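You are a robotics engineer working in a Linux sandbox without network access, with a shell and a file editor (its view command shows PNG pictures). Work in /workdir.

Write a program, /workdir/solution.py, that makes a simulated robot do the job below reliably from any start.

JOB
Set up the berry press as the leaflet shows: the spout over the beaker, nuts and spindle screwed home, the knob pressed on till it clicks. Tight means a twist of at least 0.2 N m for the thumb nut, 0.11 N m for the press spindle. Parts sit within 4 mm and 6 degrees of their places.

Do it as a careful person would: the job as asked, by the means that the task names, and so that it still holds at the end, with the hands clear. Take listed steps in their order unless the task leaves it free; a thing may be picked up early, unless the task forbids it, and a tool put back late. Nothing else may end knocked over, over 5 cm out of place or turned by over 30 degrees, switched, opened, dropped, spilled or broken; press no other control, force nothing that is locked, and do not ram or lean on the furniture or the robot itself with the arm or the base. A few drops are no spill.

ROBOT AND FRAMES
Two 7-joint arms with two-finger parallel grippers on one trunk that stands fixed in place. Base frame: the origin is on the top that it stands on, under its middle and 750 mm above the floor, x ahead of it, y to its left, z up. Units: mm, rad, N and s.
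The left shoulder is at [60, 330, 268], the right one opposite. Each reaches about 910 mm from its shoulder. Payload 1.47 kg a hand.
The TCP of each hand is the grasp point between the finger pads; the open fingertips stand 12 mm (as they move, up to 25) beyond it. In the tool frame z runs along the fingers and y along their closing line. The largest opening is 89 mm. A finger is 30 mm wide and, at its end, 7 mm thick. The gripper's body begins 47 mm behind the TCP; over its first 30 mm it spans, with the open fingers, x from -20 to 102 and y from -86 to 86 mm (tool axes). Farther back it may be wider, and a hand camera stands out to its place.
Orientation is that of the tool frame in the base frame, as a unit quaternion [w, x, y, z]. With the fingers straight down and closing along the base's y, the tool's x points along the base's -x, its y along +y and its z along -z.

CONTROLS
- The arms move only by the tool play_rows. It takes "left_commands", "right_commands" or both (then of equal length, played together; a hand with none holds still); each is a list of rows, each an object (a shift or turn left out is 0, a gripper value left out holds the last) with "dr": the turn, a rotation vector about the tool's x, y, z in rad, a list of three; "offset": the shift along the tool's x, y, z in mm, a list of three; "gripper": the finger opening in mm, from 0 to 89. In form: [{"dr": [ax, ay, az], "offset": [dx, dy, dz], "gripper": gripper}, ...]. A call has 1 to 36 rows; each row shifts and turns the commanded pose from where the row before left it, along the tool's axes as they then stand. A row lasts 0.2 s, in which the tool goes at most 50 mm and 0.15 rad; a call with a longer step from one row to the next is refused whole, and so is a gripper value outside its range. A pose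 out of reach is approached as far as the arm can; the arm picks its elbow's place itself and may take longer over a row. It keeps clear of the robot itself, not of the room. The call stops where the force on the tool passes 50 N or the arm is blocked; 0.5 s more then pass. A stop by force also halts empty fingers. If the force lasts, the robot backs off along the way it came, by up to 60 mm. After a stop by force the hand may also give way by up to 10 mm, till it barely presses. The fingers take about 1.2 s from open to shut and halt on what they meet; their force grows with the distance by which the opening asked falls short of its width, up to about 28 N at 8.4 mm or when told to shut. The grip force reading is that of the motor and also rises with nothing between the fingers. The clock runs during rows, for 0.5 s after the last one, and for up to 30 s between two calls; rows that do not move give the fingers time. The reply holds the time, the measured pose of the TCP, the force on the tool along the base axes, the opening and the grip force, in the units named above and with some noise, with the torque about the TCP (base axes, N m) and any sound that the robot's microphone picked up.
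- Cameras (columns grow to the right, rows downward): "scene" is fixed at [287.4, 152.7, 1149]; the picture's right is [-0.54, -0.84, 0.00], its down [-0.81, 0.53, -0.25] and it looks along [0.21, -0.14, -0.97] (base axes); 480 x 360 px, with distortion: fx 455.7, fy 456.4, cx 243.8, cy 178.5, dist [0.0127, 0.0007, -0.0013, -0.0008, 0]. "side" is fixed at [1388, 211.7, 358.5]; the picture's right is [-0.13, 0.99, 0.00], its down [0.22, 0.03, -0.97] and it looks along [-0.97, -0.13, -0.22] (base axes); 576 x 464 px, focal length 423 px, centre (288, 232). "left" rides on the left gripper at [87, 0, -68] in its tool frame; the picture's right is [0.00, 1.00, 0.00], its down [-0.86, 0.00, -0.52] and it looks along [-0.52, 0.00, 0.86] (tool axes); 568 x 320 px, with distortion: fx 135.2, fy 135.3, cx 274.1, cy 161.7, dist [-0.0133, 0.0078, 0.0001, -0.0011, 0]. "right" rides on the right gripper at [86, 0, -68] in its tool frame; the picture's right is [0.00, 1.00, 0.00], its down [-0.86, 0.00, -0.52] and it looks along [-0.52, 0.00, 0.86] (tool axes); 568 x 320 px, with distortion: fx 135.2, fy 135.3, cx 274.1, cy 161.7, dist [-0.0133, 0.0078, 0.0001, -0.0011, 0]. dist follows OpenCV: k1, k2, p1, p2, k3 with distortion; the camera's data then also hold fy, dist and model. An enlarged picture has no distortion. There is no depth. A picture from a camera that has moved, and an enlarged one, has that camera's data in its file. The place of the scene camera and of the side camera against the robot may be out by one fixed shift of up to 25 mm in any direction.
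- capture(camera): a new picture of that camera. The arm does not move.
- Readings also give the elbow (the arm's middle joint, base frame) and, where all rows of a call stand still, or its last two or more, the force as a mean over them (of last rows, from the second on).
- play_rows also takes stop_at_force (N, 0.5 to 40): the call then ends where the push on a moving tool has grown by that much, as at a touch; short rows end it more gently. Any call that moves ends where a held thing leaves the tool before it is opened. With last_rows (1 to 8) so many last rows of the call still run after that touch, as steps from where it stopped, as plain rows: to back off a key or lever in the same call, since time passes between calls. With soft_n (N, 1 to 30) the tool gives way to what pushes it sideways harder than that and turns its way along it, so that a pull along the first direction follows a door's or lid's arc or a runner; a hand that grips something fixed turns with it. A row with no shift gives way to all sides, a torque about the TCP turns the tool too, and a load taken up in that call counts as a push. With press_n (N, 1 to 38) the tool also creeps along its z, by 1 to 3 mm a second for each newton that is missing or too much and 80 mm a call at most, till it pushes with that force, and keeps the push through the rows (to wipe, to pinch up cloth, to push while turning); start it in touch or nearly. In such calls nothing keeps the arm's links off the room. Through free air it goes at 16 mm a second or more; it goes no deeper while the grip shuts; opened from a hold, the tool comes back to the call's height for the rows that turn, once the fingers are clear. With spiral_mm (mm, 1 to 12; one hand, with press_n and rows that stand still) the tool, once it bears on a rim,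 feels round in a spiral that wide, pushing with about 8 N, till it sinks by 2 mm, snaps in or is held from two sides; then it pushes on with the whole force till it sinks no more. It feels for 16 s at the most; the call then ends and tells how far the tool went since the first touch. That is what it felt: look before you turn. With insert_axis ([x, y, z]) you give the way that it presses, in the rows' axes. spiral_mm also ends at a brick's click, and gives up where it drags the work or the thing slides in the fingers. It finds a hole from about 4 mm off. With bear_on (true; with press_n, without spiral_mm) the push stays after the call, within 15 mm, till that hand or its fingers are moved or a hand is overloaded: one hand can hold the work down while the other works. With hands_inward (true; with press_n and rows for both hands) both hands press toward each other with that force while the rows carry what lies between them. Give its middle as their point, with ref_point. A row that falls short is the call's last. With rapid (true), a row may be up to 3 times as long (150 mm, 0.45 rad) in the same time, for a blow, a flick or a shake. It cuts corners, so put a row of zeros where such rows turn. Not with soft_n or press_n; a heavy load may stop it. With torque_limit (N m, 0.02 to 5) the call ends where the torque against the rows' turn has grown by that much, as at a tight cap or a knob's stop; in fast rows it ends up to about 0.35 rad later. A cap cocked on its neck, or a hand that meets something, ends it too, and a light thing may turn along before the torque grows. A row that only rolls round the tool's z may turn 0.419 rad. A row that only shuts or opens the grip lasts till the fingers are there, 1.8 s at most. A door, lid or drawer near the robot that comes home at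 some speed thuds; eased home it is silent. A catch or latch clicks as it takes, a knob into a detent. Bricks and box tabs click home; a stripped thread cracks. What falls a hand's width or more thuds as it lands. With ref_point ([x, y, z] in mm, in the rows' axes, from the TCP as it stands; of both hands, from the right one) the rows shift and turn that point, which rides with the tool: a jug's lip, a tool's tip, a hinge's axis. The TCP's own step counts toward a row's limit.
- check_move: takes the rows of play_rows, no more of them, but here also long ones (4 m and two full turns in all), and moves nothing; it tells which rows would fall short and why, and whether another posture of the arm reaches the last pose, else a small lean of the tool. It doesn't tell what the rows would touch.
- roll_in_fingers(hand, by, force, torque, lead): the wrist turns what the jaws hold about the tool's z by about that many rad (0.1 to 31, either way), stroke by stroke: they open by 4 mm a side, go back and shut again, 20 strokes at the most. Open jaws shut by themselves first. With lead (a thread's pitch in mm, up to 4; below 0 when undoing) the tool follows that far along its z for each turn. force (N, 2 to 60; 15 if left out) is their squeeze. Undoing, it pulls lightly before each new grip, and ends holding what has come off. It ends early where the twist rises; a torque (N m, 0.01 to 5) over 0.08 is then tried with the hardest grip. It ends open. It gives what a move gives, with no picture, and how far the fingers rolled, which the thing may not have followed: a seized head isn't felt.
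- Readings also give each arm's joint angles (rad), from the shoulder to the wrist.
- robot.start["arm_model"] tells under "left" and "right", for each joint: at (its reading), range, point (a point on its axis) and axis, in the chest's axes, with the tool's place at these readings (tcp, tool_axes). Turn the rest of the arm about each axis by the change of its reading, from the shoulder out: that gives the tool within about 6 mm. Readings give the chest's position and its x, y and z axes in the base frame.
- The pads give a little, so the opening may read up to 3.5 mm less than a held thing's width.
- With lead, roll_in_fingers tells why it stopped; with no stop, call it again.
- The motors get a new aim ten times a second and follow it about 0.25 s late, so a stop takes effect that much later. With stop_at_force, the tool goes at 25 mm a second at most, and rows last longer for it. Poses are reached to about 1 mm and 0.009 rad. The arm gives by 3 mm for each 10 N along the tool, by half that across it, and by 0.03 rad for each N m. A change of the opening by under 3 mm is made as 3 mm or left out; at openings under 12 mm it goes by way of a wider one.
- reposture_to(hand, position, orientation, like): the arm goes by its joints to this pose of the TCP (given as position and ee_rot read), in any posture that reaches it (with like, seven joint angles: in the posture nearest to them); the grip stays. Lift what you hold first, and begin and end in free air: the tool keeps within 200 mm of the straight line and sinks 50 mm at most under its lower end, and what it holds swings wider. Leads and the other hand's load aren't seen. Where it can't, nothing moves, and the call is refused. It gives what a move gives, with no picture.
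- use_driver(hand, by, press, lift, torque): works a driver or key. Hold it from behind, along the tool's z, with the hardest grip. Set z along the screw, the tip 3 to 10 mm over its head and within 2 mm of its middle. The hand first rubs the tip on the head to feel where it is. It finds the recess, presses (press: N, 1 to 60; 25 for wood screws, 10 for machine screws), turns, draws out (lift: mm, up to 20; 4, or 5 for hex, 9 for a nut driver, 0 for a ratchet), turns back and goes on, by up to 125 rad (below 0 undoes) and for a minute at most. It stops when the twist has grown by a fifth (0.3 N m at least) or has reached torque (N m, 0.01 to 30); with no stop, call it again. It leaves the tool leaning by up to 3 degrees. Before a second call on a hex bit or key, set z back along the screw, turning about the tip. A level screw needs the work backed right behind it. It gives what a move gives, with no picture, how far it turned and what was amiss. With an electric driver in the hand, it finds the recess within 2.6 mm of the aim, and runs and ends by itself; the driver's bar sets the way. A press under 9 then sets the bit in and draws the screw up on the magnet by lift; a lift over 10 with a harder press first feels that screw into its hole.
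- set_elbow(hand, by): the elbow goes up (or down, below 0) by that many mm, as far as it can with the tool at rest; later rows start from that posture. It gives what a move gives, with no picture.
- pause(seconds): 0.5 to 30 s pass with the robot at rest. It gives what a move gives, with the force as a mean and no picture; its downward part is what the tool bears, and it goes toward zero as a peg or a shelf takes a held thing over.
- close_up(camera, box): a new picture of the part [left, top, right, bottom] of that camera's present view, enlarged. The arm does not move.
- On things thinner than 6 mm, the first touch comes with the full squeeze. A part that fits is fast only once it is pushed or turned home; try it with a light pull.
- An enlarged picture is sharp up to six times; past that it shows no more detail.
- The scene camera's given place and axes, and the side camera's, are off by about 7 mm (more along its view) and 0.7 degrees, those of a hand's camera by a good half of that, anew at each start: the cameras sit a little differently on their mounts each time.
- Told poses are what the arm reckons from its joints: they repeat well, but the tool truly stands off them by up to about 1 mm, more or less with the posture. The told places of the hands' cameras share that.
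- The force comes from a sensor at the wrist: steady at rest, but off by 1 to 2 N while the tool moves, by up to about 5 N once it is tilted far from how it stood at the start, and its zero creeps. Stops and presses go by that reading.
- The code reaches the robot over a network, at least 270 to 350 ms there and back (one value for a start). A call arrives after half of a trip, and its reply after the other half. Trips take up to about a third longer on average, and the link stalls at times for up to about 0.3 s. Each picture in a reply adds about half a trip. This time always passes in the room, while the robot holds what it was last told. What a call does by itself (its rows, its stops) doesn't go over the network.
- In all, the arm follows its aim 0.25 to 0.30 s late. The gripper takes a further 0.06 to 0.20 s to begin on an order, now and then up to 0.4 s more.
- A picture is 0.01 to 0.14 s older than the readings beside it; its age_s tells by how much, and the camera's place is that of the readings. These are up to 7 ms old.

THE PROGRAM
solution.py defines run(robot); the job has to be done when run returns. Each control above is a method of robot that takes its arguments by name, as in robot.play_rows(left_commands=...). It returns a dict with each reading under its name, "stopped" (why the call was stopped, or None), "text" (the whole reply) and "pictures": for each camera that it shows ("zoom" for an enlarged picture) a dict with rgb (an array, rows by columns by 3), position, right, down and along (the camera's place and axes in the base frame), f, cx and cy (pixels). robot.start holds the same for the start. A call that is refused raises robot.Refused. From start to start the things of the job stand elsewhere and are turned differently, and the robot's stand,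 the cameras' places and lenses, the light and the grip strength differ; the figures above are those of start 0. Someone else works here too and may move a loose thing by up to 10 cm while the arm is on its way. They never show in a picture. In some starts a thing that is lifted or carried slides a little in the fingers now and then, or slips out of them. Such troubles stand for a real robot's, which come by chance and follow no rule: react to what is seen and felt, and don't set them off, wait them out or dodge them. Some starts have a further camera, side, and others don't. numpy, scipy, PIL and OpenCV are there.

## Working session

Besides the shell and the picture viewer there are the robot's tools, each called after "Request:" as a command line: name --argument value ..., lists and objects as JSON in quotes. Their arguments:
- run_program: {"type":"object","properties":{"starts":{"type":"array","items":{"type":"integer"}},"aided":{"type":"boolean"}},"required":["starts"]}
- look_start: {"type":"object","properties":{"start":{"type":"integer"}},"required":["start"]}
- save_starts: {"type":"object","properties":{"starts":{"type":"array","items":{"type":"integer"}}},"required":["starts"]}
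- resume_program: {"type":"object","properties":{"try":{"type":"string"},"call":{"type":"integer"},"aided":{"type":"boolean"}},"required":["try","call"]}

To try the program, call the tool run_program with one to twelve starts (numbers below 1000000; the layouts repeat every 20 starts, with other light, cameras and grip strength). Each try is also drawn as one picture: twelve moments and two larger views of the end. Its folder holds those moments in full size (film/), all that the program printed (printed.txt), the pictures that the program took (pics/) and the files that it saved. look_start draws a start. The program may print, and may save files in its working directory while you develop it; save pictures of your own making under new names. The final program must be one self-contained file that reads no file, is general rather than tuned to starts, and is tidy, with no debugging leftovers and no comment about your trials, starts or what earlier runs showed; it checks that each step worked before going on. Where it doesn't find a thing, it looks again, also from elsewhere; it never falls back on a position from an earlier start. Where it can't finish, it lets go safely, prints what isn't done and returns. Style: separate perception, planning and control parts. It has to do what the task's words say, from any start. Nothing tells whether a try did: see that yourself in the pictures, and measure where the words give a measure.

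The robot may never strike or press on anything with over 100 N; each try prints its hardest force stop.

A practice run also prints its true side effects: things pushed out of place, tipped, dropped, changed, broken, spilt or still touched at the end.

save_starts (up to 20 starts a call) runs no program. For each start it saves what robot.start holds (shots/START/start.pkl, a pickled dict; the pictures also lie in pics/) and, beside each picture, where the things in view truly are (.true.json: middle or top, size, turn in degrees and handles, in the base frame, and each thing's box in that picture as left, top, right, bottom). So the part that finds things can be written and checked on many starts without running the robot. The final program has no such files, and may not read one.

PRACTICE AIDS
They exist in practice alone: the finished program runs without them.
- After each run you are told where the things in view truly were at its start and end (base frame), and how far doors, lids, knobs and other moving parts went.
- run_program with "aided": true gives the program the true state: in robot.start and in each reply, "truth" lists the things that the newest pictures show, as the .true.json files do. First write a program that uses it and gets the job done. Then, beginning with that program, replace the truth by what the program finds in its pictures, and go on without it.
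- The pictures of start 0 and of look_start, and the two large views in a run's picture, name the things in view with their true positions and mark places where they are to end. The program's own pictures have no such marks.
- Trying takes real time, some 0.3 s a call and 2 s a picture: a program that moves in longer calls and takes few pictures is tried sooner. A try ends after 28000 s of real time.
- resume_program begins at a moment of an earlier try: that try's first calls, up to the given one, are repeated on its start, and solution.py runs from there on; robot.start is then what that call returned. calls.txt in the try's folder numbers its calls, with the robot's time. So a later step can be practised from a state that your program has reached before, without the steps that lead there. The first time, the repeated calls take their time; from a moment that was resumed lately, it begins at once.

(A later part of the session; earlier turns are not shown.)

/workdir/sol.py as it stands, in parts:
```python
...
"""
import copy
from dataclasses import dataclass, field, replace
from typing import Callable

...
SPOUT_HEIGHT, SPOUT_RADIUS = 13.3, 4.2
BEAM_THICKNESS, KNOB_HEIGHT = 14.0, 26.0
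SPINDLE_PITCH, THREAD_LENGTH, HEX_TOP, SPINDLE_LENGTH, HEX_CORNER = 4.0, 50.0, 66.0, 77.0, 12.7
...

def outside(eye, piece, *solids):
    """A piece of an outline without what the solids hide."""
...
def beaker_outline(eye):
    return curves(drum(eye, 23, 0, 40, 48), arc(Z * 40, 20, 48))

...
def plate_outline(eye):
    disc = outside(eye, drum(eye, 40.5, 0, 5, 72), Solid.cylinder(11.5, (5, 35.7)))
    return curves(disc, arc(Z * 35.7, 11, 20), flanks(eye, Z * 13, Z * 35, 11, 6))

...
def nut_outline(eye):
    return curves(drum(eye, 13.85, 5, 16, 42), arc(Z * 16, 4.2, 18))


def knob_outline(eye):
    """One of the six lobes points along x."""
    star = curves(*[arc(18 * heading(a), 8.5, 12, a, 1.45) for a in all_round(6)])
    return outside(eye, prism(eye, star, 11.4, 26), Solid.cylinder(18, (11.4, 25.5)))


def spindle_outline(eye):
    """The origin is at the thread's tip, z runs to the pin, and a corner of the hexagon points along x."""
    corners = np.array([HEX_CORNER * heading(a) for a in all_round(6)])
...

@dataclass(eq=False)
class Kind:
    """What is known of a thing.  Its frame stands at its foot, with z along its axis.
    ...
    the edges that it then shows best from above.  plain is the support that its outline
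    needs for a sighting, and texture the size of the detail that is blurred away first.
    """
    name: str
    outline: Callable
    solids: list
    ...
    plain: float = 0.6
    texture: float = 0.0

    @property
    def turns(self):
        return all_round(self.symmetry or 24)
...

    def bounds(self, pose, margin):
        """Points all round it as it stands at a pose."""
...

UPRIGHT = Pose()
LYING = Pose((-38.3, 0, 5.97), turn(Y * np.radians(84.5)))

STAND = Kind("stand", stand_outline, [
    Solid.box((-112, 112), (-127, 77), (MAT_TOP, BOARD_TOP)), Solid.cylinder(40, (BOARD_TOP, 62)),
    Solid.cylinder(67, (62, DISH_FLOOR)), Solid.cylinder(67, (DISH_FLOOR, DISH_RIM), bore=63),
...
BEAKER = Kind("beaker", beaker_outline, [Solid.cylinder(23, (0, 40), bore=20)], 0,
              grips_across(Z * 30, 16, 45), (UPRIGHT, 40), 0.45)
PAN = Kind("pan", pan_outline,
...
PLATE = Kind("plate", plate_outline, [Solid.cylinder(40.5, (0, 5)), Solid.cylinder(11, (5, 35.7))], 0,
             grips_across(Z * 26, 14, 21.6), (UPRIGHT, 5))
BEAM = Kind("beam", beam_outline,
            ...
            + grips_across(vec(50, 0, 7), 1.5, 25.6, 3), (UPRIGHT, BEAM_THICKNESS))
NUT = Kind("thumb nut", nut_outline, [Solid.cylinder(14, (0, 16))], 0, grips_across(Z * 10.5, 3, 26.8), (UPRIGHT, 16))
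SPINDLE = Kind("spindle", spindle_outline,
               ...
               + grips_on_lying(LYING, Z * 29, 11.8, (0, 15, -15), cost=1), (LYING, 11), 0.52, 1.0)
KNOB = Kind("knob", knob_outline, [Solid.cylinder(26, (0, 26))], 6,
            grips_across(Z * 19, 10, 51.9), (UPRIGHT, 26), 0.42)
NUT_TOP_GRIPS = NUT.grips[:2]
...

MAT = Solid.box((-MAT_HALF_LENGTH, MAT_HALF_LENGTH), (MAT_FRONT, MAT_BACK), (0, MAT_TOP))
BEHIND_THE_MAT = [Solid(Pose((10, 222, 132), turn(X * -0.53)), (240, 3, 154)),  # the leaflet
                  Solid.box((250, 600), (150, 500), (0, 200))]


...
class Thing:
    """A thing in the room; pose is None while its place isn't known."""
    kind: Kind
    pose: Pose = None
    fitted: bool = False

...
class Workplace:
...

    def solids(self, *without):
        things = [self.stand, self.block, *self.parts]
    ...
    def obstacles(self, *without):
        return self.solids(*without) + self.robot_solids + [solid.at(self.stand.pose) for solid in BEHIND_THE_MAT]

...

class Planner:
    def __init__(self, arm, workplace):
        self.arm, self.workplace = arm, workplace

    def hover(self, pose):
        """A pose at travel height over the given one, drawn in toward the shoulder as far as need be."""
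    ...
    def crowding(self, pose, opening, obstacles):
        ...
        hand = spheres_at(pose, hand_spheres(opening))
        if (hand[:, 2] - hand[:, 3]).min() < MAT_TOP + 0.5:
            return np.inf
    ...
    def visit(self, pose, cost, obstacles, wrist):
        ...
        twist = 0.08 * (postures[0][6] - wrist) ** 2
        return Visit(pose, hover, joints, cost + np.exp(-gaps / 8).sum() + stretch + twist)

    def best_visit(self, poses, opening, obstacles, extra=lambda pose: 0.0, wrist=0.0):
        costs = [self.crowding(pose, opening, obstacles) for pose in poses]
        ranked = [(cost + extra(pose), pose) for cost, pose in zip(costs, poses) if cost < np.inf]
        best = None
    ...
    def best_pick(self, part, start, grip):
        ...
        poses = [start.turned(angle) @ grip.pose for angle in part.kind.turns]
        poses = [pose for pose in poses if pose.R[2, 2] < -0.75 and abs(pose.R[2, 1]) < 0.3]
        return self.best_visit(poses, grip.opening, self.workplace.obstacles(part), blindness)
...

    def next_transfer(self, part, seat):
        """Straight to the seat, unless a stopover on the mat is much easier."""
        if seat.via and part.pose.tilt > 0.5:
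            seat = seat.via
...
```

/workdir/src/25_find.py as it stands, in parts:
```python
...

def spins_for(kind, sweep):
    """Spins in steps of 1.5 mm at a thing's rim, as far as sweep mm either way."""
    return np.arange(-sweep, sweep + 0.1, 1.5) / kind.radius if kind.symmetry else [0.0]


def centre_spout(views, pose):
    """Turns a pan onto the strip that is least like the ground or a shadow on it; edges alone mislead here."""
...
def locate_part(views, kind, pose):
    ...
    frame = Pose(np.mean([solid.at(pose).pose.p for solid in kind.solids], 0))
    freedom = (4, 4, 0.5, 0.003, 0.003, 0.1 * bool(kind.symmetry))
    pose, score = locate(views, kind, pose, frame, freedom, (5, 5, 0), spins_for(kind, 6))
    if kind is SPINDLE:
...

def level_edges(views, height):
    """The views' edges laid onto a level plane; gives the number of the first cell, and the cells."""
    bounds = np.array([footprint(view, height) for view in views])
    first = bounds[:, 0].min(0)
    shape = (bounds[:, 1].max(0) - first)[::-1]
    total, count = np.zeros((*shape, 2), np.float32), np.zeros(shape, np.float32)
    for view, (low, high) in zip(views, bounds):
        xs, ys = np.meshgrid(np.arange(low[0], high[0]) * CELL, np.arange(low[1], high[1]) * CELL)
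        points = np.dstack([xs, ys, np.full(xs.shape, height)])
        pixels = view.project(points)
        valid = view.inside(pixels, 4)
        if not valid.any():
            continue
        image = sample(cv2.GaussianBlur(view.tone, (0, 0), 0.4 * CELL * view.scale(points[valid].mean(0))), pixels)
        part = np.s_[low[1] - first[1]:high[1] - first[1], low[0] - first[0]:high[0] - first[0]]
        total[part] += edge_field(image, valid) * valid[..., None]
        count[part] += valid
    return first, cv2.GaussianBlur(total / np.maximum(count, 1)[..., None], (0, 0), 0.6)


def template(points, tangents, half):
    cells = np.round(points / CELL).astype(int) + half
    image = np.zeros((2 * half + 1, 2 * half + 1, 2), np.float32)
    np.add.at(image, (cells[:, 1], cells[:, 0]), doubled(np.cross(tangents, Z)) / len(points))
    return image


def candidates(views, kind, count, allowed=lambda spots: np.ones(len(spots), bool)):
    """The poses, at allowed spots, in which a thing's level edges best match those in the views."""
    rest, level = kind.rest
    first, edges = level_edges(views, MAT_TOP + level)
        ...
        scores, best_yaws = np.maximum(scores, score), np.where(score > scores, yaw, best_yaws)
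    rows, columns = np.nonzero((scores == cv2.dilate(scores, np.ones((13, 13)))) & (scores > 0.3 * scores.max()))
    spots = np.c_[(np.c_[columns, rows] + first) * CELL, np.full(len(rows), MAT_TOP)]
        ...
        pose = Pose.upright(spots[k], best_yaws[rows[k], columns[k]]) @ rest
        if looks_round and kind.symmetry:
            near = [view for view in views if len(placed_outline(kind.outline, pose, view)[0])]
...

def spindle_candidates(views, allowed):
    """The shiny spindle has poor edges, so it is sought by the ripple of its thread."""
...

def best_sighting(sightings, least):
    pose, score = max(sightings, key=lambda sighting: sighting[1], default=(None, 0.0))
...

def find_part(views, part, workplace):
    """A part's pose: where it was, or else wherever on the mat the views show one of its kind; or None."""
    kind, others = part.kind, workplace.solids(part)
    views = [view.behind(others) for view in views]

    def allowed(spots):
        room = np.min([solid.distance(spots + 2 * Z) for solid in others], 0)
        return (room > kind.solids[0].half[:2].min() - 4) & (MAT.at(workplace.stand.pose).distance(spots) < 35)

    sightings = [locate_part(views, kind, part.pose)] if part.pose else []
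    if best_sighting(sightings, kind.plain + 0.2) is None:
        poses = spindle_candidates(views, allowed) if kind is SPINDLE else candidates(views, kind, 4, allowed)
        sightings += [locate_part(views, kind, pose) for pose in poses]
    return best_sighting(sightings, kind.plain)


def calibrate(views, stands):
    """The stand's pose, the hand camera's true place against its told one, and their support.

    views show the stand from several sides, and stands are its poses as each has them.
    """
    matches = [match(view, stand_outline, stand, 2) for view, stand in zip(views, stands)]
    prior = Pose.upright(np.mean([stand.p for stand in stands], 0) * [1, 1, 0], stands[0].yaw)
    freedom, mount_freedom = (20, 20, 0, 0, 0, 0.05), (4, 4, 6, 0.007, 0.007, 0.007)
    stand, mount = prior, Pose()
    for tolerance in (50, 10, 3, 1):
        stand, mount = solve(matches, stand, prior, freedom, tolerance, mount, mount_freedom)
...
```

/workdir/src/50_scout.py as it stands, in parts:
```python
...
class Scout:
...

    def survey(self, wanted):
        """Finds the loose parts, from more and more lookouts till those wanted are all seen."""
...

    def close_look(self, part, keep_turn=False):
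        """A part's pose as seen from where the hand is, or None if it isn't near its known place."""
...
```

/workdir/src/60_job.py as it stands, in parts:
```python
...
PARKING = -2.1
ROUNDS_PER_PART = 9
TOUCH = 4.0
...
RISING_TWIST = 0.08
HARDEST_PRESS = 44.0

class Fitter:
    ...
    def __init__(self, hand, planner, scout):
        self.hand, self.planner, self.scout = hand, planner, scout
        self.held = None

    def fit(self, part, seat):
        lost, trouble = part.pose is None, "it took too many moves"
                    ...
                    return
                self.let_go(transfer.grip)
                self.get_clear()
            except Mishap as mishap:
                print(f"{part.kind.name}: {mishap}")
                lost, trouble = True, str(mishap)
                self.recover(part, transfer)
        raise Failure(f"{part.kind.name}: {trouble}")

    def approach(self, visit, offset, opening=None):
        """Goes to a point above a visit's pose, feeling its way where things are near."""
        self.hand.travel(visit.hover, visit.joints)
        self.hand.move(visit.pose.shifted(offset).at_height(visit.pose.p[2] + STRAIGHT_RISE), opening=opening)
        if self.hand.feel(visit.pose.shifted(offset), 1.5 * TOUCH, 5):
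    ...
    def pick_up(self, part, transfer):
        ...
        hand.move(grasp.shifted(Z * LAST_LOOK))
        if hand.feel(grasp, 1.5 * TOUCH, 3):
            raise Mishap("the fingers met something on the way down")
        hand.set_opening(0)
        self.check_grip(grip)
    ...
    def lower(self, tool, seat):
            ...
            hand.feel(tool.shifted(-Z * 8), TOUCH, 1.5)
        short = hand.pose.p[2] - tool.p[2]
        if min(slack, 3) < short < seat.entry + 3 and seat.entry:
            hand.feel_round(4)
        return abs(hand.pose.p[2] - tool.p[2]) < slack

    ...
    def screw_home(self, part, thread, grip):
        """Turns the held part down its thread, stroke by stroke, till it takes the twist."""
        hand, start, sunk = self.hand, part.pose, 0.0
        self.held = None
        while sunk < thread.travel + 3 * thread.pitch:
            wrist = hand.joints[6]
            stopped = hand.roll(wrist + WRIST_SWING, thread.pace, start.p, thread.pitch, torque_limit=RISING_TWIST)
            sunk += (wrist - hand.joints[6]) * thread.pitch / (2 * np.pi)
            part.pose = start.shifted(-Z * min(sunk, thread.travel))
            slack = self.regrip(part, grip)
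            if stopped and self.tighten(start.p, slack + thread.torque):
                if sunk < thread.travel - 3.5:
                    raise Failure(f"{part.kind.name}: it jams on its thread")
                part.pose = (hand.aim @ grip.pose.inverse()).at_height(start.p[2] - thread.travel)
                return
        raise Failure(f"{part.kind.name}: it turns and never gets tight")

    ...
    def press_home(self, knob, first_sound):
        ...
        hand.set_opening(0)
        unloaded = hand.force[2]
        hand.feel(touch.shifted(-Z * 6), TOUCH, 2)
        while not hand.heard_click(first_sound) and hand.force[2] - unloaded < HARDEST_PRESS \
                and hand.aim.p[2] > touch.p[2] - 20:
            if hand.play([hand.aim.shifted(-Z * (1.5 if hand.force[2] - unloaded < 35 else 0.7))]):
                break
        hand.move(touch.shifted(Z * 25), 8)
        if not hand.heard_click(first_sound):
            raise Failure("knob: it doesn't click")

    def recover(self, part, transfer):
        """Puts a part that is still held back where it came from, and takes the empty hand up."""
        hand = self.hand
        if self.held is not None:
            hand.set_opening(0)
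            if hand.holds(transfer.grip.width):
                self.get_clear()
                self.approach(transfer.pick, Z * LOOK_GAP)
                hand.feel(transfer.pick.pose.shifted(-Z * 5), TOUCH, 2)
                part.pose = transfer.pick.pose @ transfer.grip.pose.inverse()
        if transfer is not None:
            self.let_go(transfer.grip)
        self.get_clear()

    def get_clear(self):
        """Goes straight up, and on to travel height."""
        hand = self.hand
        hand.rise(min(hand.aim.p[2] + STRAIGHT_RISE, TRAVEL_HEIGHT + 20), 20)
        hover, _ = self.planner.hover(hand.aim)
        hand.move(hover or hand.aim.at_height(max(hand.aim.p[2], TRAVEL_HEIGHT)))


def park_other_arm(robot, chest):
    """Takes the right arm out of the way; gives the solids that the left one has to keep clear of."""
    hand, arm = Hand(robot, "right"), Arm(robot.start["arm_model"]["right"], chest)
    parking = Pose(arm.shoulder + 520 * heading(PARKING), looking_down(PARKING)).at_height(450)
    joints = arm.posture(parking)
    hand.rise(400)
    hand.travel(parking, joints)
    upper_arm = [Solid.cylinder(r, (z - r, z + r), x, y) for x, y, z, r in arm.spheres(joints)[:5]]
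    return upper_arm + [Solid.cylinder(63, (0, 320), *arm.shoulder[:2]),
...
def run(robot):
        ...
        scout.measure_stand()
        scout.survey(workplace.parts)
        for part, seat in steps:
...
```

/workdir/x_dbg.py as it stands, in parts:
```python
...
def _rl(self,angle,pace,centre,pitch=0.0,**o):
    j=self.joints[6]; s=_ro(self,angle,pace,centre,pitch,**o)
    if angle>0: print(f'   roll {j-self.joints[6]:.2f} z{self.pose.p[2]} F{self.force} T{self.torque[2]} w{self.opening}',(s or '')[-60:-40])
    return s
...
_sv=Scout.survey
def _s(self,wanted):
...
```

View /workdir/tmp/a.png

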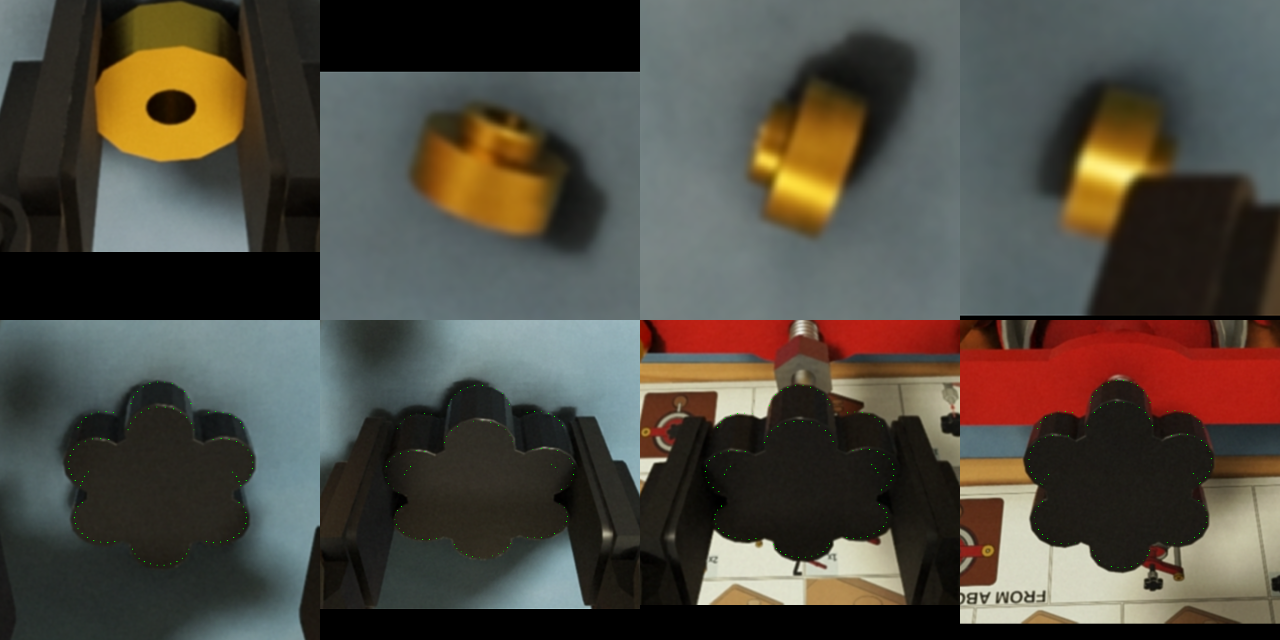

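```bash
cd /workdir && cp -r src tmp/src_022 && cat > a.py <<'E'
from ed import sub
# ---- shapes
sub('15_shapes','''    return curves(drum(eye, 13.85, 5, 16, 42), arc(Z * 16, 4.2, 18))
''','''    wheel = outside(eye, drum(eye, 13.85, 5, 16, 42), Solid.cylinder(NUT_HUB, (0, 4.9)))
    hub = outside(eye, drum(eye, NUT_HUB, 0, 5, 21), Solid.cylinder(14, (5.1, 16)))
    return curves(wheel, hub, outside(eye, both_ends(4.2, 16, 18), Solid.cylinder(NUT_HUB, (0.1, 15.9))))
''')
sub('15_shapes','''    star = curves(*[arc(18 * heading(a), 8.5, 12, a, 1.45) for a in all_round(6)])
    return outside(eye, prism(eye, star, 11.4, 26), Solid.cylinder(18, (11.4, 25.5)))
''','''    star = curves(*[arc(18 * heading(a), 8.5, 12, a, 1.45) for a in all_round(6)])
    body = [Solid.cylinder(8.2, (11.7, 25.7), *18 * heading(a)[:2]) for a in all_round(6)]
    body += [Solid.cylinder(18, (11.7, 25.7)), Solid.cylinder(KNOB_HUB - 0.3, (0.3, 11.4))]
    edges = curves(prism(eye, star, 11.4, KNOB_HEIGHT), drum(eye, KNOB_HUB, 0, 11.4, 24), arc(0 * Z, 5.2, 16))
    return outside(eye, edges, *body)
''')
sub('15_shapes','''def outside(eye''','''def both_ends(radius, length, count):
    return curves(arc(0 * Z, radius, count), arc(Z * length, radius, count))


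def outside(eye''')
sub('15_shapes','BEAM_THICKNESS, KNOB_HEIGHT = 14.0, 26.0','BEAM_THICKNESS, NUT_HUB, KNOB_HUB, KNOB_HEIGHT = 14.0, 7.0, 10.0, 26.0')
sub('15_shapes','''    return curves(drum(eye, 23, 0, 40, 48), arc(Z * 40, 20, 48))''','''    return curves(drum(eye, 23, 0, 40, 48), only(arc(Z * 40, 20, 48), np.full(48, eye[2] > 40)))''')
sub('15_shapes','''    return curves(disc, arc(Z * 35.7, 11, 20), flanks(eye, Z * 13, Z * 35, 11, 6))''','''    boss = curves(arc(Z * 35.7, 11, 20), flanks(eye, Z * 13, Z * 35, 11, 6))
    return curves(disc, outside(eye, boss, Solid.cylinder(40.5, (0, 5))))''')
# ---- things
sub('17_things','''@dataclass(eq=False)
class Kind:''','''def grips_for_tipping(rest, contact, width, swing):
    """Grips with which a part can be tipped by swing about its y while the hand stays off the floor.

    The hand can lean less far with its camera underneath.  Low parts need the pads' very corners.
    """
    grips = []
    for azimuth, lean in ((0, -0.39 * swing), (np.pi, 0.61 * swing)):
        R = rest.R.T @ looking_down(azimuth + np.pi * (swing < 0), lean * np.sign(swing))
        grips += [Grip(Pose(contact + R @ vec(aside, 0, depth - finger_reach(width)), R), contact, width,
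                       min(width + 14, 89), (8 - depth) / 3 + abs(aside) / 6)
                  for depth in (8, 4, 1, -1, -2.5) for aside in (0, 3, -3, 6, -6)]
    return grips


@dataclass(eq=False)
class Kind:''')
sub('17_things','''    needs for a sighting, and texture the size of the detail that is blurred away first.
''','''    needs for a sighting, and texture the size of the detail that is blurred away first.
    tilts are the angles, in degrees, at which it may come to lie after a fall, and waist
    the height and the width at which it is then taken to be set right.
''')
sub('17_things','''    texture: float = 0.0
''','''    texture: float = 0.0
    tilts: tuple = ()
    waist: tuple = None
''')
sub('17_things','''    def bounds(self, pose, margin):''','''    def tipped(self, tilt):
        """Its pose over an upright frame on the floor when it lies tilted about its y."""
        cos, sin = np.cos(tilt), np.sin(tilt)
        lowest = min(s.pose.p[2] * cos - s.half[2] * abs(cos) - s.half[0] * sin for s in self.solids)
        return Pose((-self.waist[0] * sin, 0, -lowest), turn(Y * tilt))

    def bounds(self, pose, margin):''')
sub('17_things','(UPRIGHT, 40), 0.45)','(UPRIGHT, 40), 0.45, tilts=(90, 180), waist=(22, 45))')
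sub('17_things','21.6), (UPRIGHT, 5))','21.6), (UPRIGHT, 5), tilts=(134,), waist=(2.5, 80))')
sub('17_things','''nut_outline, [Solid.cylinder(14, (0, 16))], 0, grips_across(Z * 10.5, 3, 26.8), (UPRIGHT, 16))''','''nut_outline, [Solid.cylinder(13.7, (5, 16)), Solid.cylinder(NUT_HUB, (0, 5))], 0,
           grips_across(Z * 10.5, 3, 26.8), (UPRIGHT, 16), tilts=(36, 90, 180), waist=(10.5, 26.8))''')
sub('17_things','''knob_outline, [Solid.cylinder(26, (0, 26))], 6,
            grips_across(Z * 19, 10, 51.9), (UPRIGHT, 26), 0.42)''','''knob_outline, [Solid.cylinder(26, (11.4, KNOB_HEIGHT)), Solid.cylinder(KNOB_HUB, (0, 11.4))], 6,
            grips_across(Z * 19, 10, 51.9), (UPRIGHT, KNOB_HEIGHT), 0.45, tilts=(35, 90, 180), waist=(18.7, 51.9))''')
sub('17_things','''    """A thing in the room; pose is None while its place isn't known."""
    kind: Kind
    pose: Pose = None
''','''    """A thing in the room; pose is None while its place isn't known.  Once handled, it may have fallen over."""
    kind: Kind
    pose: Pose = None
    handled: bool = False
''')
sub('17_things','''    def solids(self, *without):''','''    def on_floor(self, point):
        """The point of the board, the mat or the table that lies under a point."""
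        local = self.stand.pose.inverse() @ point
        tops = [s.pose.p[2] + s.half[2] for s in (MAT, BOARD) if (np.abs(local - s.pose.p) < s.half)[:2].all()]
        return vec(point[0], point[1], max(tops, default=0.0))

    def solids(self, *without):''')
sub('17_things','''STAND = Kind("stand", stand_outline, [
    Solid.box((-112, 112), (-127, 77), (MAT_TOP, BOARD_TOP)), Solid''','''STAND = Kind("stand", stand_outline, [
    BOARD, Solid''')
sub('17_things','''MAT = Solid.box((-MAT_HALF_LENGTH, MAT_HALF_LENGTH), (MAT_FRONT, MAT_BACK), (0, MAT_TOP))
BEHIND_THE_MAT = [Solid(Pose((10, 222, 132), turn(X * -0.53)), (240, 3, 154)),  # the leaflet
                  Solid.box((250, 600), (150, 500), (0, 200))]
''','')
sub('17_things','''UPRIGHT = Pose()
''','''# The surroundings, in the stand's frame.
TABLE = Solid.box((-MAT_HALF_LENGTH - 150, MAT_HALF_LENGTH + 150), (MAT_FRONT - 35, MAT_BACK + 100), (-30, 0))
MAT = Solid.box((-MAT_HALF_LENGTH, MAT_HALF_LENGTH), (MAT_FRONT, MAT_BACK), (0, MAT_TOP))
BOARD = Solid.box((-112, 112), (-127, 77), (MAT_TOP, BOARD_TOP))
LEAFLET = Solid(Pose((10, 222, 132), turn(X * -0.53)), (240, 3, 154))
KITCHENWARE = Solid.box((250, 600), (150, 500), (0, 200))

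UPRIGHT = Pose()
''')
sub('17_things','for solid in BEHIND_THE_MAT]','for solid in (LEAFLET, KITCHENWARE)]')
# ---- finding
s=open('src/25_find.py').read()
a=s.index('def level_edges'); b=s.index('def template')
s=s[:a]+'''def level_edges(views, height):
    """The views' edges laid onto a level plane; gives the number of the first cell, and the cells."""
    bounds = np.array([footprint(view, height) for view in views])
    first = bounds[:, 0].min(0)
    shape = (bounds[:, 1].max(0) - first)[::-1]
    total, count = np.zeros((*shape, 2), np.float32), np.zeros(shape, np.float32)
    for view, (low, high) in zip(views, bounds):
        xs, ys = np.meshgrid(np.arange(low[0], high[0]) * CELL, np.arange(low[1], high[1]) * CELL)
        points = np.dstack([xs, ys, np.full(xs.shape, height)])
        pixels, sparse = view.project(points), points[::4, ::4]
        hidden = hidden_by(view.blockers, view.camera.p, sparse.reshape(-1, 3)).reshape(sparse.shape[:2])
        valid = view.inside(pixels, 4) & (cv2.resize(np.float32(hidden), xs.shape[::-1]) == 0)
        if not valid.any():
            continue
        image = sample(cv2.GaussianBlur(view.tone, (0, 0), 0.4 * CELL * view.scale(points[valid].mean(0))), pixels)
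        part = np.s_[low[1] - first[1]:high[1] - first[1], low[0] - first[0]:high[0] - first[0]]
        total[part] += edge_field(image, valid) * valid[..., None]
        count[part] += valid
    return first, cv2.GaussianBlur(total / np.maximum(count, 1)[..., None], (0, 0), 0.6)


def peaks(scores, first, allowed, count):
    """The highest peaks among the allowed cells, each as its spot on the mat and its row and column."""
    rows, columns = np.nonzero((scores == cv2.dilate(scores, np.ones((13, 13)))) & (scores > 0.2 * scores.max()))
    spots = np.c_[(np.c_[columns, rows] + first) * CELL, np.full(len(rows), MAT_TOP)]
    free = np.nonzero(allowed(spots))[0]
    return [(spots[k], (rows[k], columns[k])) for k in free[np.argsort(-scores[rows[free], columns[free]])][:count]]


'''+s[b:]
a=s.index('    rows, columns = np.nonzero((scores == cv2.dilate(scores, np.ones((13, 13)))) & (scores > 0.3'); b=s.index('        if looks_round and kind.symmetry')
s=s[:a]+'''    for spot, cell in peaks(scores, first, allowed, count):
        pose = Pose.upright(spot, best_yaws[cell]) @ rest
'''+s[b:]
a=s.index('def spindle_candidates'); b=s.index('def best_sighting')
s=s[:a]+'''def spindle_candidates(views, allowed, on_floor):
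    """The shiny spindle has poor edges, so it is sought by the ripple of its thread."""
    found = []
    for view in views:
        low, high = np.array(footprint(view, MAT_TOP + 11)) * CELL
        for yaw in all_round(36)[:18]:
            frame = Pose.upright(np.r_[(low + high) / 2, MAT_TOP + 11], yaw)
            points = grid(frame, *np.abs(frame.R[:2, :2]).T @ (high - low) / 2)
            strength = ripple(view, points)
            best = (strength == cv2.dilate(strength, np.ones((21, 21)))) & (strength > 0.12)
            free = allowed(points[best] - 11 * Z) & view.shows(points[best])
            found += [(peak, view, spot, yaw) for peak, spot in zip(strength[best][free], points[best][free])]
    for _, view, spot, yaw in sorted(found, key=lambda entry: -entry[0])[:5]:
        for way in (yaw, yaw + np.pi):
            frame = Pose.upright(on_floor(spot + 13 * heading(way)), way)
            spins = np.linspace(-0.2, 0.2, 9)
            yield locate([view], SPINDLE, frame @ LYING, frame, (3, 3, 0, 0, 0, 0.1), (14, 8, 0), spins)[0]


def fallen_candidates(views, kind, allowed, on_floor):
    """All the ways in which a part may lie, fitted at the spots where edges of every direction crowd."""
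    first, edges = level_edges(views, MAT_TOP + 12)
    blur = 0.7 * kind.radius / CELL
    crowding = (cv2.GaussianBlur(np.linalg.norm(edges, axis=2), (0, 0), blur)
                - np.linalg.norm(cv2.GaussianBlur(edges, (0, 0), blur), axis=2))
    for spot, _ in peaks(crowding, first, allowed, 5):
        frame = Pose(on_floor(spot))
        sharpest = sorted([view for view in views if view.shows(spot[None] + 12 * Z)[0]],
                          key=lambda view: -view.scale(spot))[:2]
        for tilt in (0, *kind.tilts):
            spins = all_round(36) if tilt % 180 else np.arange(0, 2 * np.pi / (kind.symmetry or 100), 0.1)
            rest = kind.tipped(np.radians(tilt))
            pose = search(sharpest, placed(kind.outline, rest), frame, (16, 16, 0), spins, 2.0) @ rest
            if tilt % 180 and kind.symmetry:
                pose = search(sharpest, kind.outline, pose, (0, 0, 0), np.arange(0, 2 * np.pi / kind.symmetry, 0.1))
            yield pose


'''+s[b:]
a=s.index('def find_part'); b=s.index('def calibrate')
s=s[:a]+'''def find_part(views, part, workplace):
    """A part's pose: where it was, or else wherever the views show one of its kind; or None."""
    kind, stand, others = part.kind, workplace.stand.pose, workplace.solids(part)
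    views = [view.behind(others + [LEAFLET.at(stand)]) for view in views]

    def on_mat(spots):
        room = np.min([solid.distance(spots + 2 * Z) for solid in others], 0)
        return (room > kind.solids[0].half[:2].min() - 4) & (MAT.at(stand).distance(spots) < 35)

    def on_table(spots):
        room = np.min([solid.distance(spots + 25 * Z) for solid in others], 0)
        return (room > 0) & (TABLE.at(stand).distance(spots - (MAT_TOP + 1) * Z) < 0)

    sightings = [locate_part(views, kind, part.pose)] if part.pose else []
    if part.handled or best_sighting(sightings, kind.plain + 0.2) is None:
        if kind is SPINDLE:
            poses = spindle_candidates(views, on_table, workplace.on_floor)
        else:
            poses = list(candidates(views, kind, 4, on_mat))
            if part.handled and kind.tilts:
                poses += fallen_candidates(views, kind, on_table, workplace.on_floor)
        sightings += [locate_part(views, kind, pose) for pose in poses]
    return best_sighting(sightings, kind.plain)


'''+s[b:]
open('src/25_find.py','w').write(s)
sub('25_find','''    freedom = (4, 4, 0.5, 0.003, 0.003, 0.1 * bool(kind.symmetry))
    pose, score = locate(views, kind, pose, frame, freedom, (5, 5, 0), spins_for(kind, 6))''','''    has_yaw = bool(kind.symmetry) or np.sin(pose.tilt) > 0.2
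    spins = np.arange(-6, 6.1, 1.5) / kind.radius if has_yaw else [0.0]
    pose, score = locate(views, kind, pose, frame, (4, 4, 0.5, 0.003, 0.003, 0.1 * has_yaw), (5, 5, 0), spins)''')
sub('25_find','''def spins_for(kind, sweep):
    """Spins in steps of 1.5 mm at a thing's rim, as far as sweep mm either way."""
    return np.arange(-sweep, sweep + 0.1, 1.5) / kind.radius if kind.symmetry else [0.0]


''','')
# ---- planning
sub('30_plan','''        self.arm, self.workplace = arm, workplace
''','''        self.arm, self.workplace = arm, workplace
        self.shunned = []
''')
sub('30_plan','''class Planner:
''','''class Planner:
    """Chooses the cheapest of the ways to do a step.  Poses near those in shunned have gone wrong before."""

''')
sub('30_plan','''        if (hand[:, 2] - hand[:, 3]).min() < MAT_TOP + 0.5:''','''        if min((hand[:, 2] - hand[:, 3]).min(), MAT.at(self.workplace.stand.pose).gap(hand)) < 0.5:''')
sub('30_plan','''        return Visit(pose, hover, joints, cost + np.exp(-gaps / 8).sum() + stretch + twist)''','''        mishaps = 2 * sum(np.all(np.less(pose.gap(other), (30, 0.4))) for other in self.shunned)
        return Visit(pose, hover, joints, cost + np.exp(-gaps / 8).sum() + stretch + twist + mishaps)''')
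sub('30_plan','pose.R[2, 2] < -0.75 and','pose.R[2, 2] < -0.45 and')
sub('30_plan','''    def next_transfer(self, part, seat):
        """Straight to the seat, unless a stopover on the mat is much easier."""
''','''    def tipping(self, part, tilt):
        """A transfer to a free spot on the mat that tips a part to the given tilt; or None."""
        kind, stand, best = part.kind, self.workplace.stand, None
        if np.sin(part.pose.tilt) > 0.2:
            part.pose = part.pose.turned(bearing(part.pose.R.T @ -Z))
        rest, (height, width) = kind.tipped(part.pose.tilt), kind.waist
        grips = grips_for_tipping(rest, Z * height, width, part.pose.tilt - tilt)
        grips = [grip for grip in grips if self.best_pick(part, part.pose, grip)]
        for spot in self.free_spots(part)[:3]:
            for yaw in all_round(8):
                stop = Seat(stand, Pose.upright(spot + 3 * Z, yaw) @ kind.tipped(tilt), 0, grips, [0.0])
                there = self.transfer(part, part.pose, stop)
                if there and (best is None or there.cost < best.cost):
                    best = there
            if best is not None and best.place.cost < EASY:
                break
        return best

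    def next_transfer(self, part, seat):
        """Straight to the seat, unless the part has fallen over or a stopover on the mat is much easier."""
        if part.kind.tilts and part.pose.tilt > 0.3:
            return self.tipping(part, max(part.pose.tilt - np.pi / 2, 0))
''')
# ---- scout
s=open('src/50_scout.py').read()
a=s.index('    def survey'); b=s.index('    def close_look')
s=s[:a]+'''    def survey(self):
        """Finds the parts, from more and more lookouts till all are seen."""
        for lookouts in SWEEPS:
            views = self.sweep(lookouts)
            self.place_block(views)
            for part in self.workplace.parts:
                part.pose = part.pose or find_part(views, part, self.workplace)
            if all(part.pose for part in self.workplace.parts):
                return

    def place_block(self, views):
        block = self.workplace.block
        views = [view.behind(self.workplace.solids(block)) for view in views]
        block.pose = best_sighting([locate_part(views, BLOCK, block.pose)], BLOCK.plain) or block.pose

    def look_over(self, part, margin):
        """Looks down on a part's last known place and round it; tells whether it is there."""
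        if part.pose is not None:
            self.go_over(part.pose.p, height=max(TRAVEL_HEIGHT, part.pose.p[2] + 170))
            part.pose = find_part([self.view(part.kind.bounds(part.pose, margin))], part, self.workplace)
        return part.pose is not None

    def search(self, part):
        """Looks for a part round its last place, and then all over the table; a closer look has to bear it out."""
        if self.look_over(part, 110) and self.look_over(part, 30):
            return
        for lookouts in 2 * SWEEPS:
            views = self.sweep(lookouts)
            for loose in sorted(self.workplace.loose_parts, key=lambda loose: loose is part):
                loose.pose = find_part(views, loose, self.workplace) or loose.pose
            if self.look_over(part, 30):
                return
        raise Failure(f"the {part.kind.name} is nowhere to be seen")

'''+s[b:]
open('src/50_scout.py','w').write(s)
# ---- job
sub('60_job','scout.survey(workplace.parts)','scout.survey()')
sub('60_job','ROUNDS_PER_PART = 9','ROUNDS_PER_PART = 12')
sub('60_job','HARDEST_PRESS = 44.0','HARDEST_PRESS = 46.0')
sub('60_job','''                self.let_go(transfer.grip)
                self.get_clear()
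            except Mishap as mishap:
                print(f"{part.kind.name}: {mishap}")
                lost, trouble = True, str(mishap)
                self.recover(part, transfer)
''','''                self.let_go(transfer.grip)
                self.get_clear()
                lost = not transfer.seat.entry
            except Mishap as mishap:
                print(f"{part.kind.name}: {mishap}")
                lost, trouble = True, str(mishap)
                self.planner.shunned.append(self.heading_for)
                self.recover(part, transfer)
''')
sub('60_job','''        self.held = None

    def fit(''','''        self.held, self.heading_for = None, hand.aim

    def fit(''')
sub('60_job','''        self.hand.travel(visit.hover, visit.joints)
''','''        self.heading_for = visit.pose
        self.hand.travel(visit.hover, visit.joints)
''')
sub('60_job','''        if hand.feel(grasp, 1.5 * TOUCH, 3):
            raise Mishap("the fingers met something on the way down")
''','''        part.handled = True
        if hand.feel(grasp, 1.5 * TOUCH, 3):
            if hand.pose.p[2] > grasp.p[2] + 3:
                raise Mishap("the fingers met something on the way down")
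            hand.play([grasp.at_height(hand.pose.p[2] + 1)])
''')
sub('60_job','''        short = hand.pose.p[2] - tool.p[2]
        if min(slack, 3) < short < seat.entry + 3 and seat.entry:
            hand.feel_round(4)
        return''','''
        def caught():
            return seat.entry and min(slack, 3) < hand.pose.p[2] - tool.p[2] < seat.entry + 3

        if caught():
            hand.feel(tool.shifted(-Z * 8), TOUCH, 1)
        if caught():
            hand.feel_round(4)
            hand.play([tool.toward(hand.aim, 0.5 if seat.thread else 1).at_height(hand.aim.p[2])])
        return''')
sub('60_job','''        hand, start, sunk = self.hand, part.pose, 0.0
        self.held = None
        while sunk < thread.travel + 3 * thread.pitch:
            wrist = hand.joints[6]
            stopped = hand.roll(wrist + WRIST_SWING, thread.pace, start.p, thread.pitch, torque_limit=RISING_TWIST)
            sunk += (wrist - hand.joints[6]) * thread.pitch / (2 * np.pi)
            part.pose = start.shifted(-Z * min(sunk, thread.travel))
            slack = self.regrip(part, grip)
            if stopped and self.tighten(start.p, slack + thread.torque):
                if sunk < thread.travel - 3.5:
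                    raise Failure(f"{part.kind.name}: it jams on its thread")
                part.pose = (hand.aim @ grip.pose.inverse()).at_height(start.p[2] - thread.travel)
                return
''','''        hand, top, sunk = self.hand, part.pose.p[2], 0.0
        self.held = None
        while sunk < thread.travel + 3 * thread.pitch:
            wrist = hand.joints[6]
            stopped = hand.roll(wrist + WRIST_SWING, thread.pace, part.pose.p, thread.pitch, torque_limit=RISING_TWIST)
            turned = wrist - hand.joints[6]
            sunk += turned * thread.pitch / (2 * np.pi)
            part.pose = part.pose.turned(-turned).at_height(top - min(sunk, thread.travel))
            slack = self.regrip(part, grip)
            if stopped and self.tighten(part.pose.p, slack + thread.torque):
                if sunk < thread.travel - 3.5:
                    raise Failure(f"{part.kind.name}: it jams on its thread")
                part.pose = (hand.aim @ grip.pose.inverse()).at_height(top - thread.travel)
                return
''')
s=open('src/60_job.py').read()
a=s.index('        unloaded = hand.force[2]'); b=s.index('        hand.move(touch.shifted(Z * 25), 8)')
s=s[:a]+'''        unloaded = hand.force
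        hand.feel(touch.shifted(-Z * 6), TOUCH, 2)
        for _ in range(40):
            push = hand.force - unloaded
            if hand.heard_click(first_sound) or push[2] > HARDEST_PRESS or hand.pose.p[2] < touch.p[2] - 8:
                break
            straightening = 0.25 * push * [1, 1, 0]
            if hand.play([hand.aim.shifted(straightening - Z * (1.5 if push[2] < 38 else 0.8))] * 2):
                break
'''+s[b:]
a=s.index('    def recover'); b=s.index('def park_other_arm')
s=s[:a]+'''    def recover(self, part, transfer):
        """Puts a part that is still held back where it came from, and takes the empty hand up."""
        hand = self.hand
        if self.held is not None:
            hand.set_opening(0)
            if hand.holds(transfer.grip.width):
                self.put_back(part, transfer)
        if transfer is not None:
            self.let_go(transfer.grip)
        self.get_clear()

    def put_back(self, part, transfer):
        hand, pick = self.hand, transfer.pick
        self.get_clear()
        part.pose = pick.pose @ transfer.grip.pose.inverse()
        with suppress(Mishap):
            self.approach(pick, Z * LOOK_GAP)
            hand.feel(pick.pose.shifted(-Z * 5), TOUCH, 2)

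    def get_clear(self):
        """Goes straight up, and on to travel height, as far as the arm can."""
        hand = self.hand
        with suppress(Mishap):
            hand.rise(min(hand.aim.p[2] + STRAIGHT_RISE, TRAVEL_HEIGHT + 20), 20)
        hover, _ = self.planner.hover(hand.aim)
        with suppress(Mishap):
            hand.move(hover or hand.aim.at_height(max(hand.aim.p[2], TRAVEL_HEIGHT)))


'''+s[b:]
open('src/60_job.py','w').write(s)
sub('00_head','import copy\n','import copy\nfrom contextlib import suppress\n')
sub('30_plan','''        ranked = [(cost''','''        ranked = [(cost''')
E
python3 a.py && python3 - <<'E'
s=open('/workdir/x_dbg.py').read()
s=s.replace('def _s(self,wanted):\n    _sv(self,wanted);','def _s(self):\n    _sv(self);').replace("    if angle>0: print(","    if angle>0.1 and (s or abs(self.force[:2]).max()>5) or angle==0.01: print(").replace("s=pl(*a,**k); print('   press z',self.hand.pose.p[2],self.hand.force); return s","s=pl(*a,**k); _S['F']=max(_S.get('F',0),self.hand.force[2]); return s").replace("finally: del self.hand.play","finally: del self.hand.play; print('   pressed',_S['F'])")
open('/workdir/x_dbg.py','w').write(s)
E
python3 build.py && (python3 tf.py PAN,BASKET,PLATE,BEAM,KNOB,NUT,BEAKER,SPINDLE $(seq 0 2 19) > tmp/o1 2>&1 & python3 tf.py PAN,BASKET,PLATE,BEAM,KNOB,NUT,BEAKER,SPINDLE $(seq 1 2 19) > tmp/o2 2>&1; wait); cat tmp/o1 tmp/o2 | sed 's/s  /s\n/g; s/thumb //; s/ 0.0|/|/g'
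```

```text
0|pan 1.9 0.3|basket 2.5|plate 0.7|beam 2.4 0.1|knob 1.5 0.7|nut 2.0|beaker 1.2|spindle 1.6 -0.4 32s
2|pan 1.5 -0.6|basket 0.9|plate 0.9|beam 0.8|knob 0.8 0.3|thumb nut 0.2|beaker 1.2|spindle 1.5 0.8 33s
4|pan 0.9 -0.1|basket 0.7|plate 0.8|beam 0.6 -0.2|knob 1.3 0.3|thumb nut 0.4|beaker 0.6|spindle 1.3 -0.4 33s
6|pan 0.5|basket 0.6|plate 0.6|beam 0.6 0.3|knob 0.7 -0.3|thumb nut 1.0|beaker 0.5|spindle 2.0 2.1 34s
8|pan 1.7 0.2|basket 1.1|plate 0.6|beam 1.4 0.4|knob 0.4 -1.4|thumb nut 1.0|beaker 0.7|spindle 2.5 -2.1 33s
10|pan 1.7 0.7|basket 2.2|plate 2.0|beam 3.5 0.2|knob 1.9 0.6|thumb nut 1.8|beaker 1.3|spindle 50.8 -177.6 28s
12|pan 0.5 -0.2|basket 0.4|plate 1.1|beam 0.6 -0.2|knob 1.3 0.5|thumb nut 0.5|beaker 0.5|spindle 0.8 -0.6 34s
14|pan 1.0 0.2|basket 0.8|plate 1.2|beam 0.6 0.3|knob 0.9 -0.3|thumb nut 0.8|beaker 1.1|spindle 2.8 -2.5 33s
16|pan 0.7 0.4|basket 1.2|plate 1.2|beam 0.7 -0.3|knob 1.5 0.6|thumb nut 1.1|beaker 1.1|spindle 1.1 -0.3 33s
18|pan 0.2 -0.3|basket 0.9|plate 0.3|beam 1.7 -0.5|knob 1.3 -0.0|thumb nut 1.1|beaker 0.9|spindle 1.7 -1.2 28s
1|pan 2.2 -0.9|basket 1.8|plate 1.6|beam 1.1 -0.6|knob 1.9 -0.2|thumb nut 0.3|beaker 1.9|spindle 2.2 1.1 30s
3|pan 1.4 -0.6|basket 1.0|plate 1.6|beam 1.6 0.5|knob 2.5 0.5|thumb nut 1.4|beaker 1.5|spindle 1.2 1.2 32s
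5|pan 0.7 0.3|basket 0.7|plate 1.2|beam 0.9 0.2|knob 1.1 -0.8|thumb nut 0.9|beaker 0.4|spindle 0.7 -0.2 32s
7|pan 0.5 -0.3|basket 0.5|plate 1.0|beam 2.1 -0.0|knob 2.0 0.7|thumb nut 1.9|beaker 0.9|spindle 0.7 -0.0 34s
9|pan 0.7 -0.2|basket 2.0|plate 0.7|beam 0.9 -0.3|knob 1.1 0.5|thumb nut 1.1|beaker 1.9|spindle 2.2 -0.7 32s
11|pan 1.0 0.3|basket 0.7|plate 0.3|beam 1.0 -0.5|knob 2.0 0.4|thumb nut 0.9|beaker 0.8|spindle 1.5 0.4 29s
13|pan 0.7 0.4|basket 0.6|plate 0.1|beam 0.9 0.6|knob 1.2 0.1|thumb nut 1.3|beaker 1.5|spindle 8.9 -4.8 32s
15|pan 0.8 -0.1|basket 0.4|plate 1.2|beam 1.0 -0.3|knob 0.8 -0.9|thumb nut 1.3|beaker 1.3|spindle 0.7 -0.1 32s
17|pan 0.7 -0.0|basket 0.4|plate 0.8|beam 1.0 -0.2|knob 1.2 0.1|thumb nut 1.2|beaker 1.1|spindle 0.2 0.7 32s
19|pan 1.2 -0.9|basket 0.8|plate 1.2|beam 0.8 0.1|knob 1.1 0.7|thumb nut 1.2|beaker 0.6|spindle 3.7 -3.3 29s
```

```bash
cd /workdir && ls && wc -l src/* && cat build.py ed.py tf.py
```

```text
__pycache__
a.py
build.py
dv.py
ed.py
lab.py
m1.py
m2.py
m3.py
m4.py
mont.py
pics
runs
shots
sol.py
solution.py
src
start0
t1.py
t2.py
t3.py
t4.py
t5.py
t6.py
t7.py
tf.py
tg.py
th.py
tmp
to.py
tp.py
tp2.py
tq.py
ts.py
tv.py
u.py
vis.py
x_dbg.py
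x_exp.py
x_gather.py
x_off.py
x_res.py
   14 src/00_head.py
  160 src/10_geometry.py
  176 src/15_shapes.py
  258 src/17_things.py
  208 src/20_fit.py
  257 src/25_find.py
  253 src/30_plan.py
  137 src/40_control.py
  118 src/50_scout.py
  264 src/60_job.py
 1845 total
import glob,sys
def build(extra=(),out='solution.py'):
    src='\n\n'.join(open(f).read().strip('\n')+'\n' for f in sorted(glob.glob('/workdir/src/*.py'))+list(extra))
    open('/workdir/'+out,'w').write(src)
if __name__=='__main__':
    build(out='sol.py')
    if len(sys.argv)>1: build([a for a in sys.argv[1:] if a!='final'])
def sub(f,a,b,n=1):
    p='/workdir/src/'+f+'.py'; s=open(p).read(); assert s.count(a)>=1,(f,a); assert n!=1 or s.count(a)==1,(f,a,s.count(a)); open(p,'w').write(s.replace(a,b))
from ts import *
C=pickle.load(open('tmp/calib.pkl','rb'))
kinds=[globals()[k] for k in sys.argv[1].split(',')]
for i in map(int,sys.argv[2:]):
    z=zooms(i); T=layout(i); stand,mount=C[i]; t=time.time()
    vs=[View(p,mount) for p in z[4:]]; line=f'{i}'
    for kind in kinds:
        part=T.all_of(kind)[0]; e=part.pose; part.pose=None
        p=find_part(vs,part,T); part.pose=e
        if p is None: line+=f'|{kind.name} NONE'; continue
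        yaw=0 if kind.symmetry==0 else np.degrees(wrap((p@kind.rest[0].inverse()).yaw-(e@kind.rest[0].inverse()).yaw,2*np.pi/(1 if kind is SPINDLE else kind.symmetry)))
        line+=f'|{kind.name} {flat_distance(e.p,p.p):.1f} {yaw:.1f}'
    print(line,'%.0fs'%(time.time()-t),end='  ',flush=True)
```

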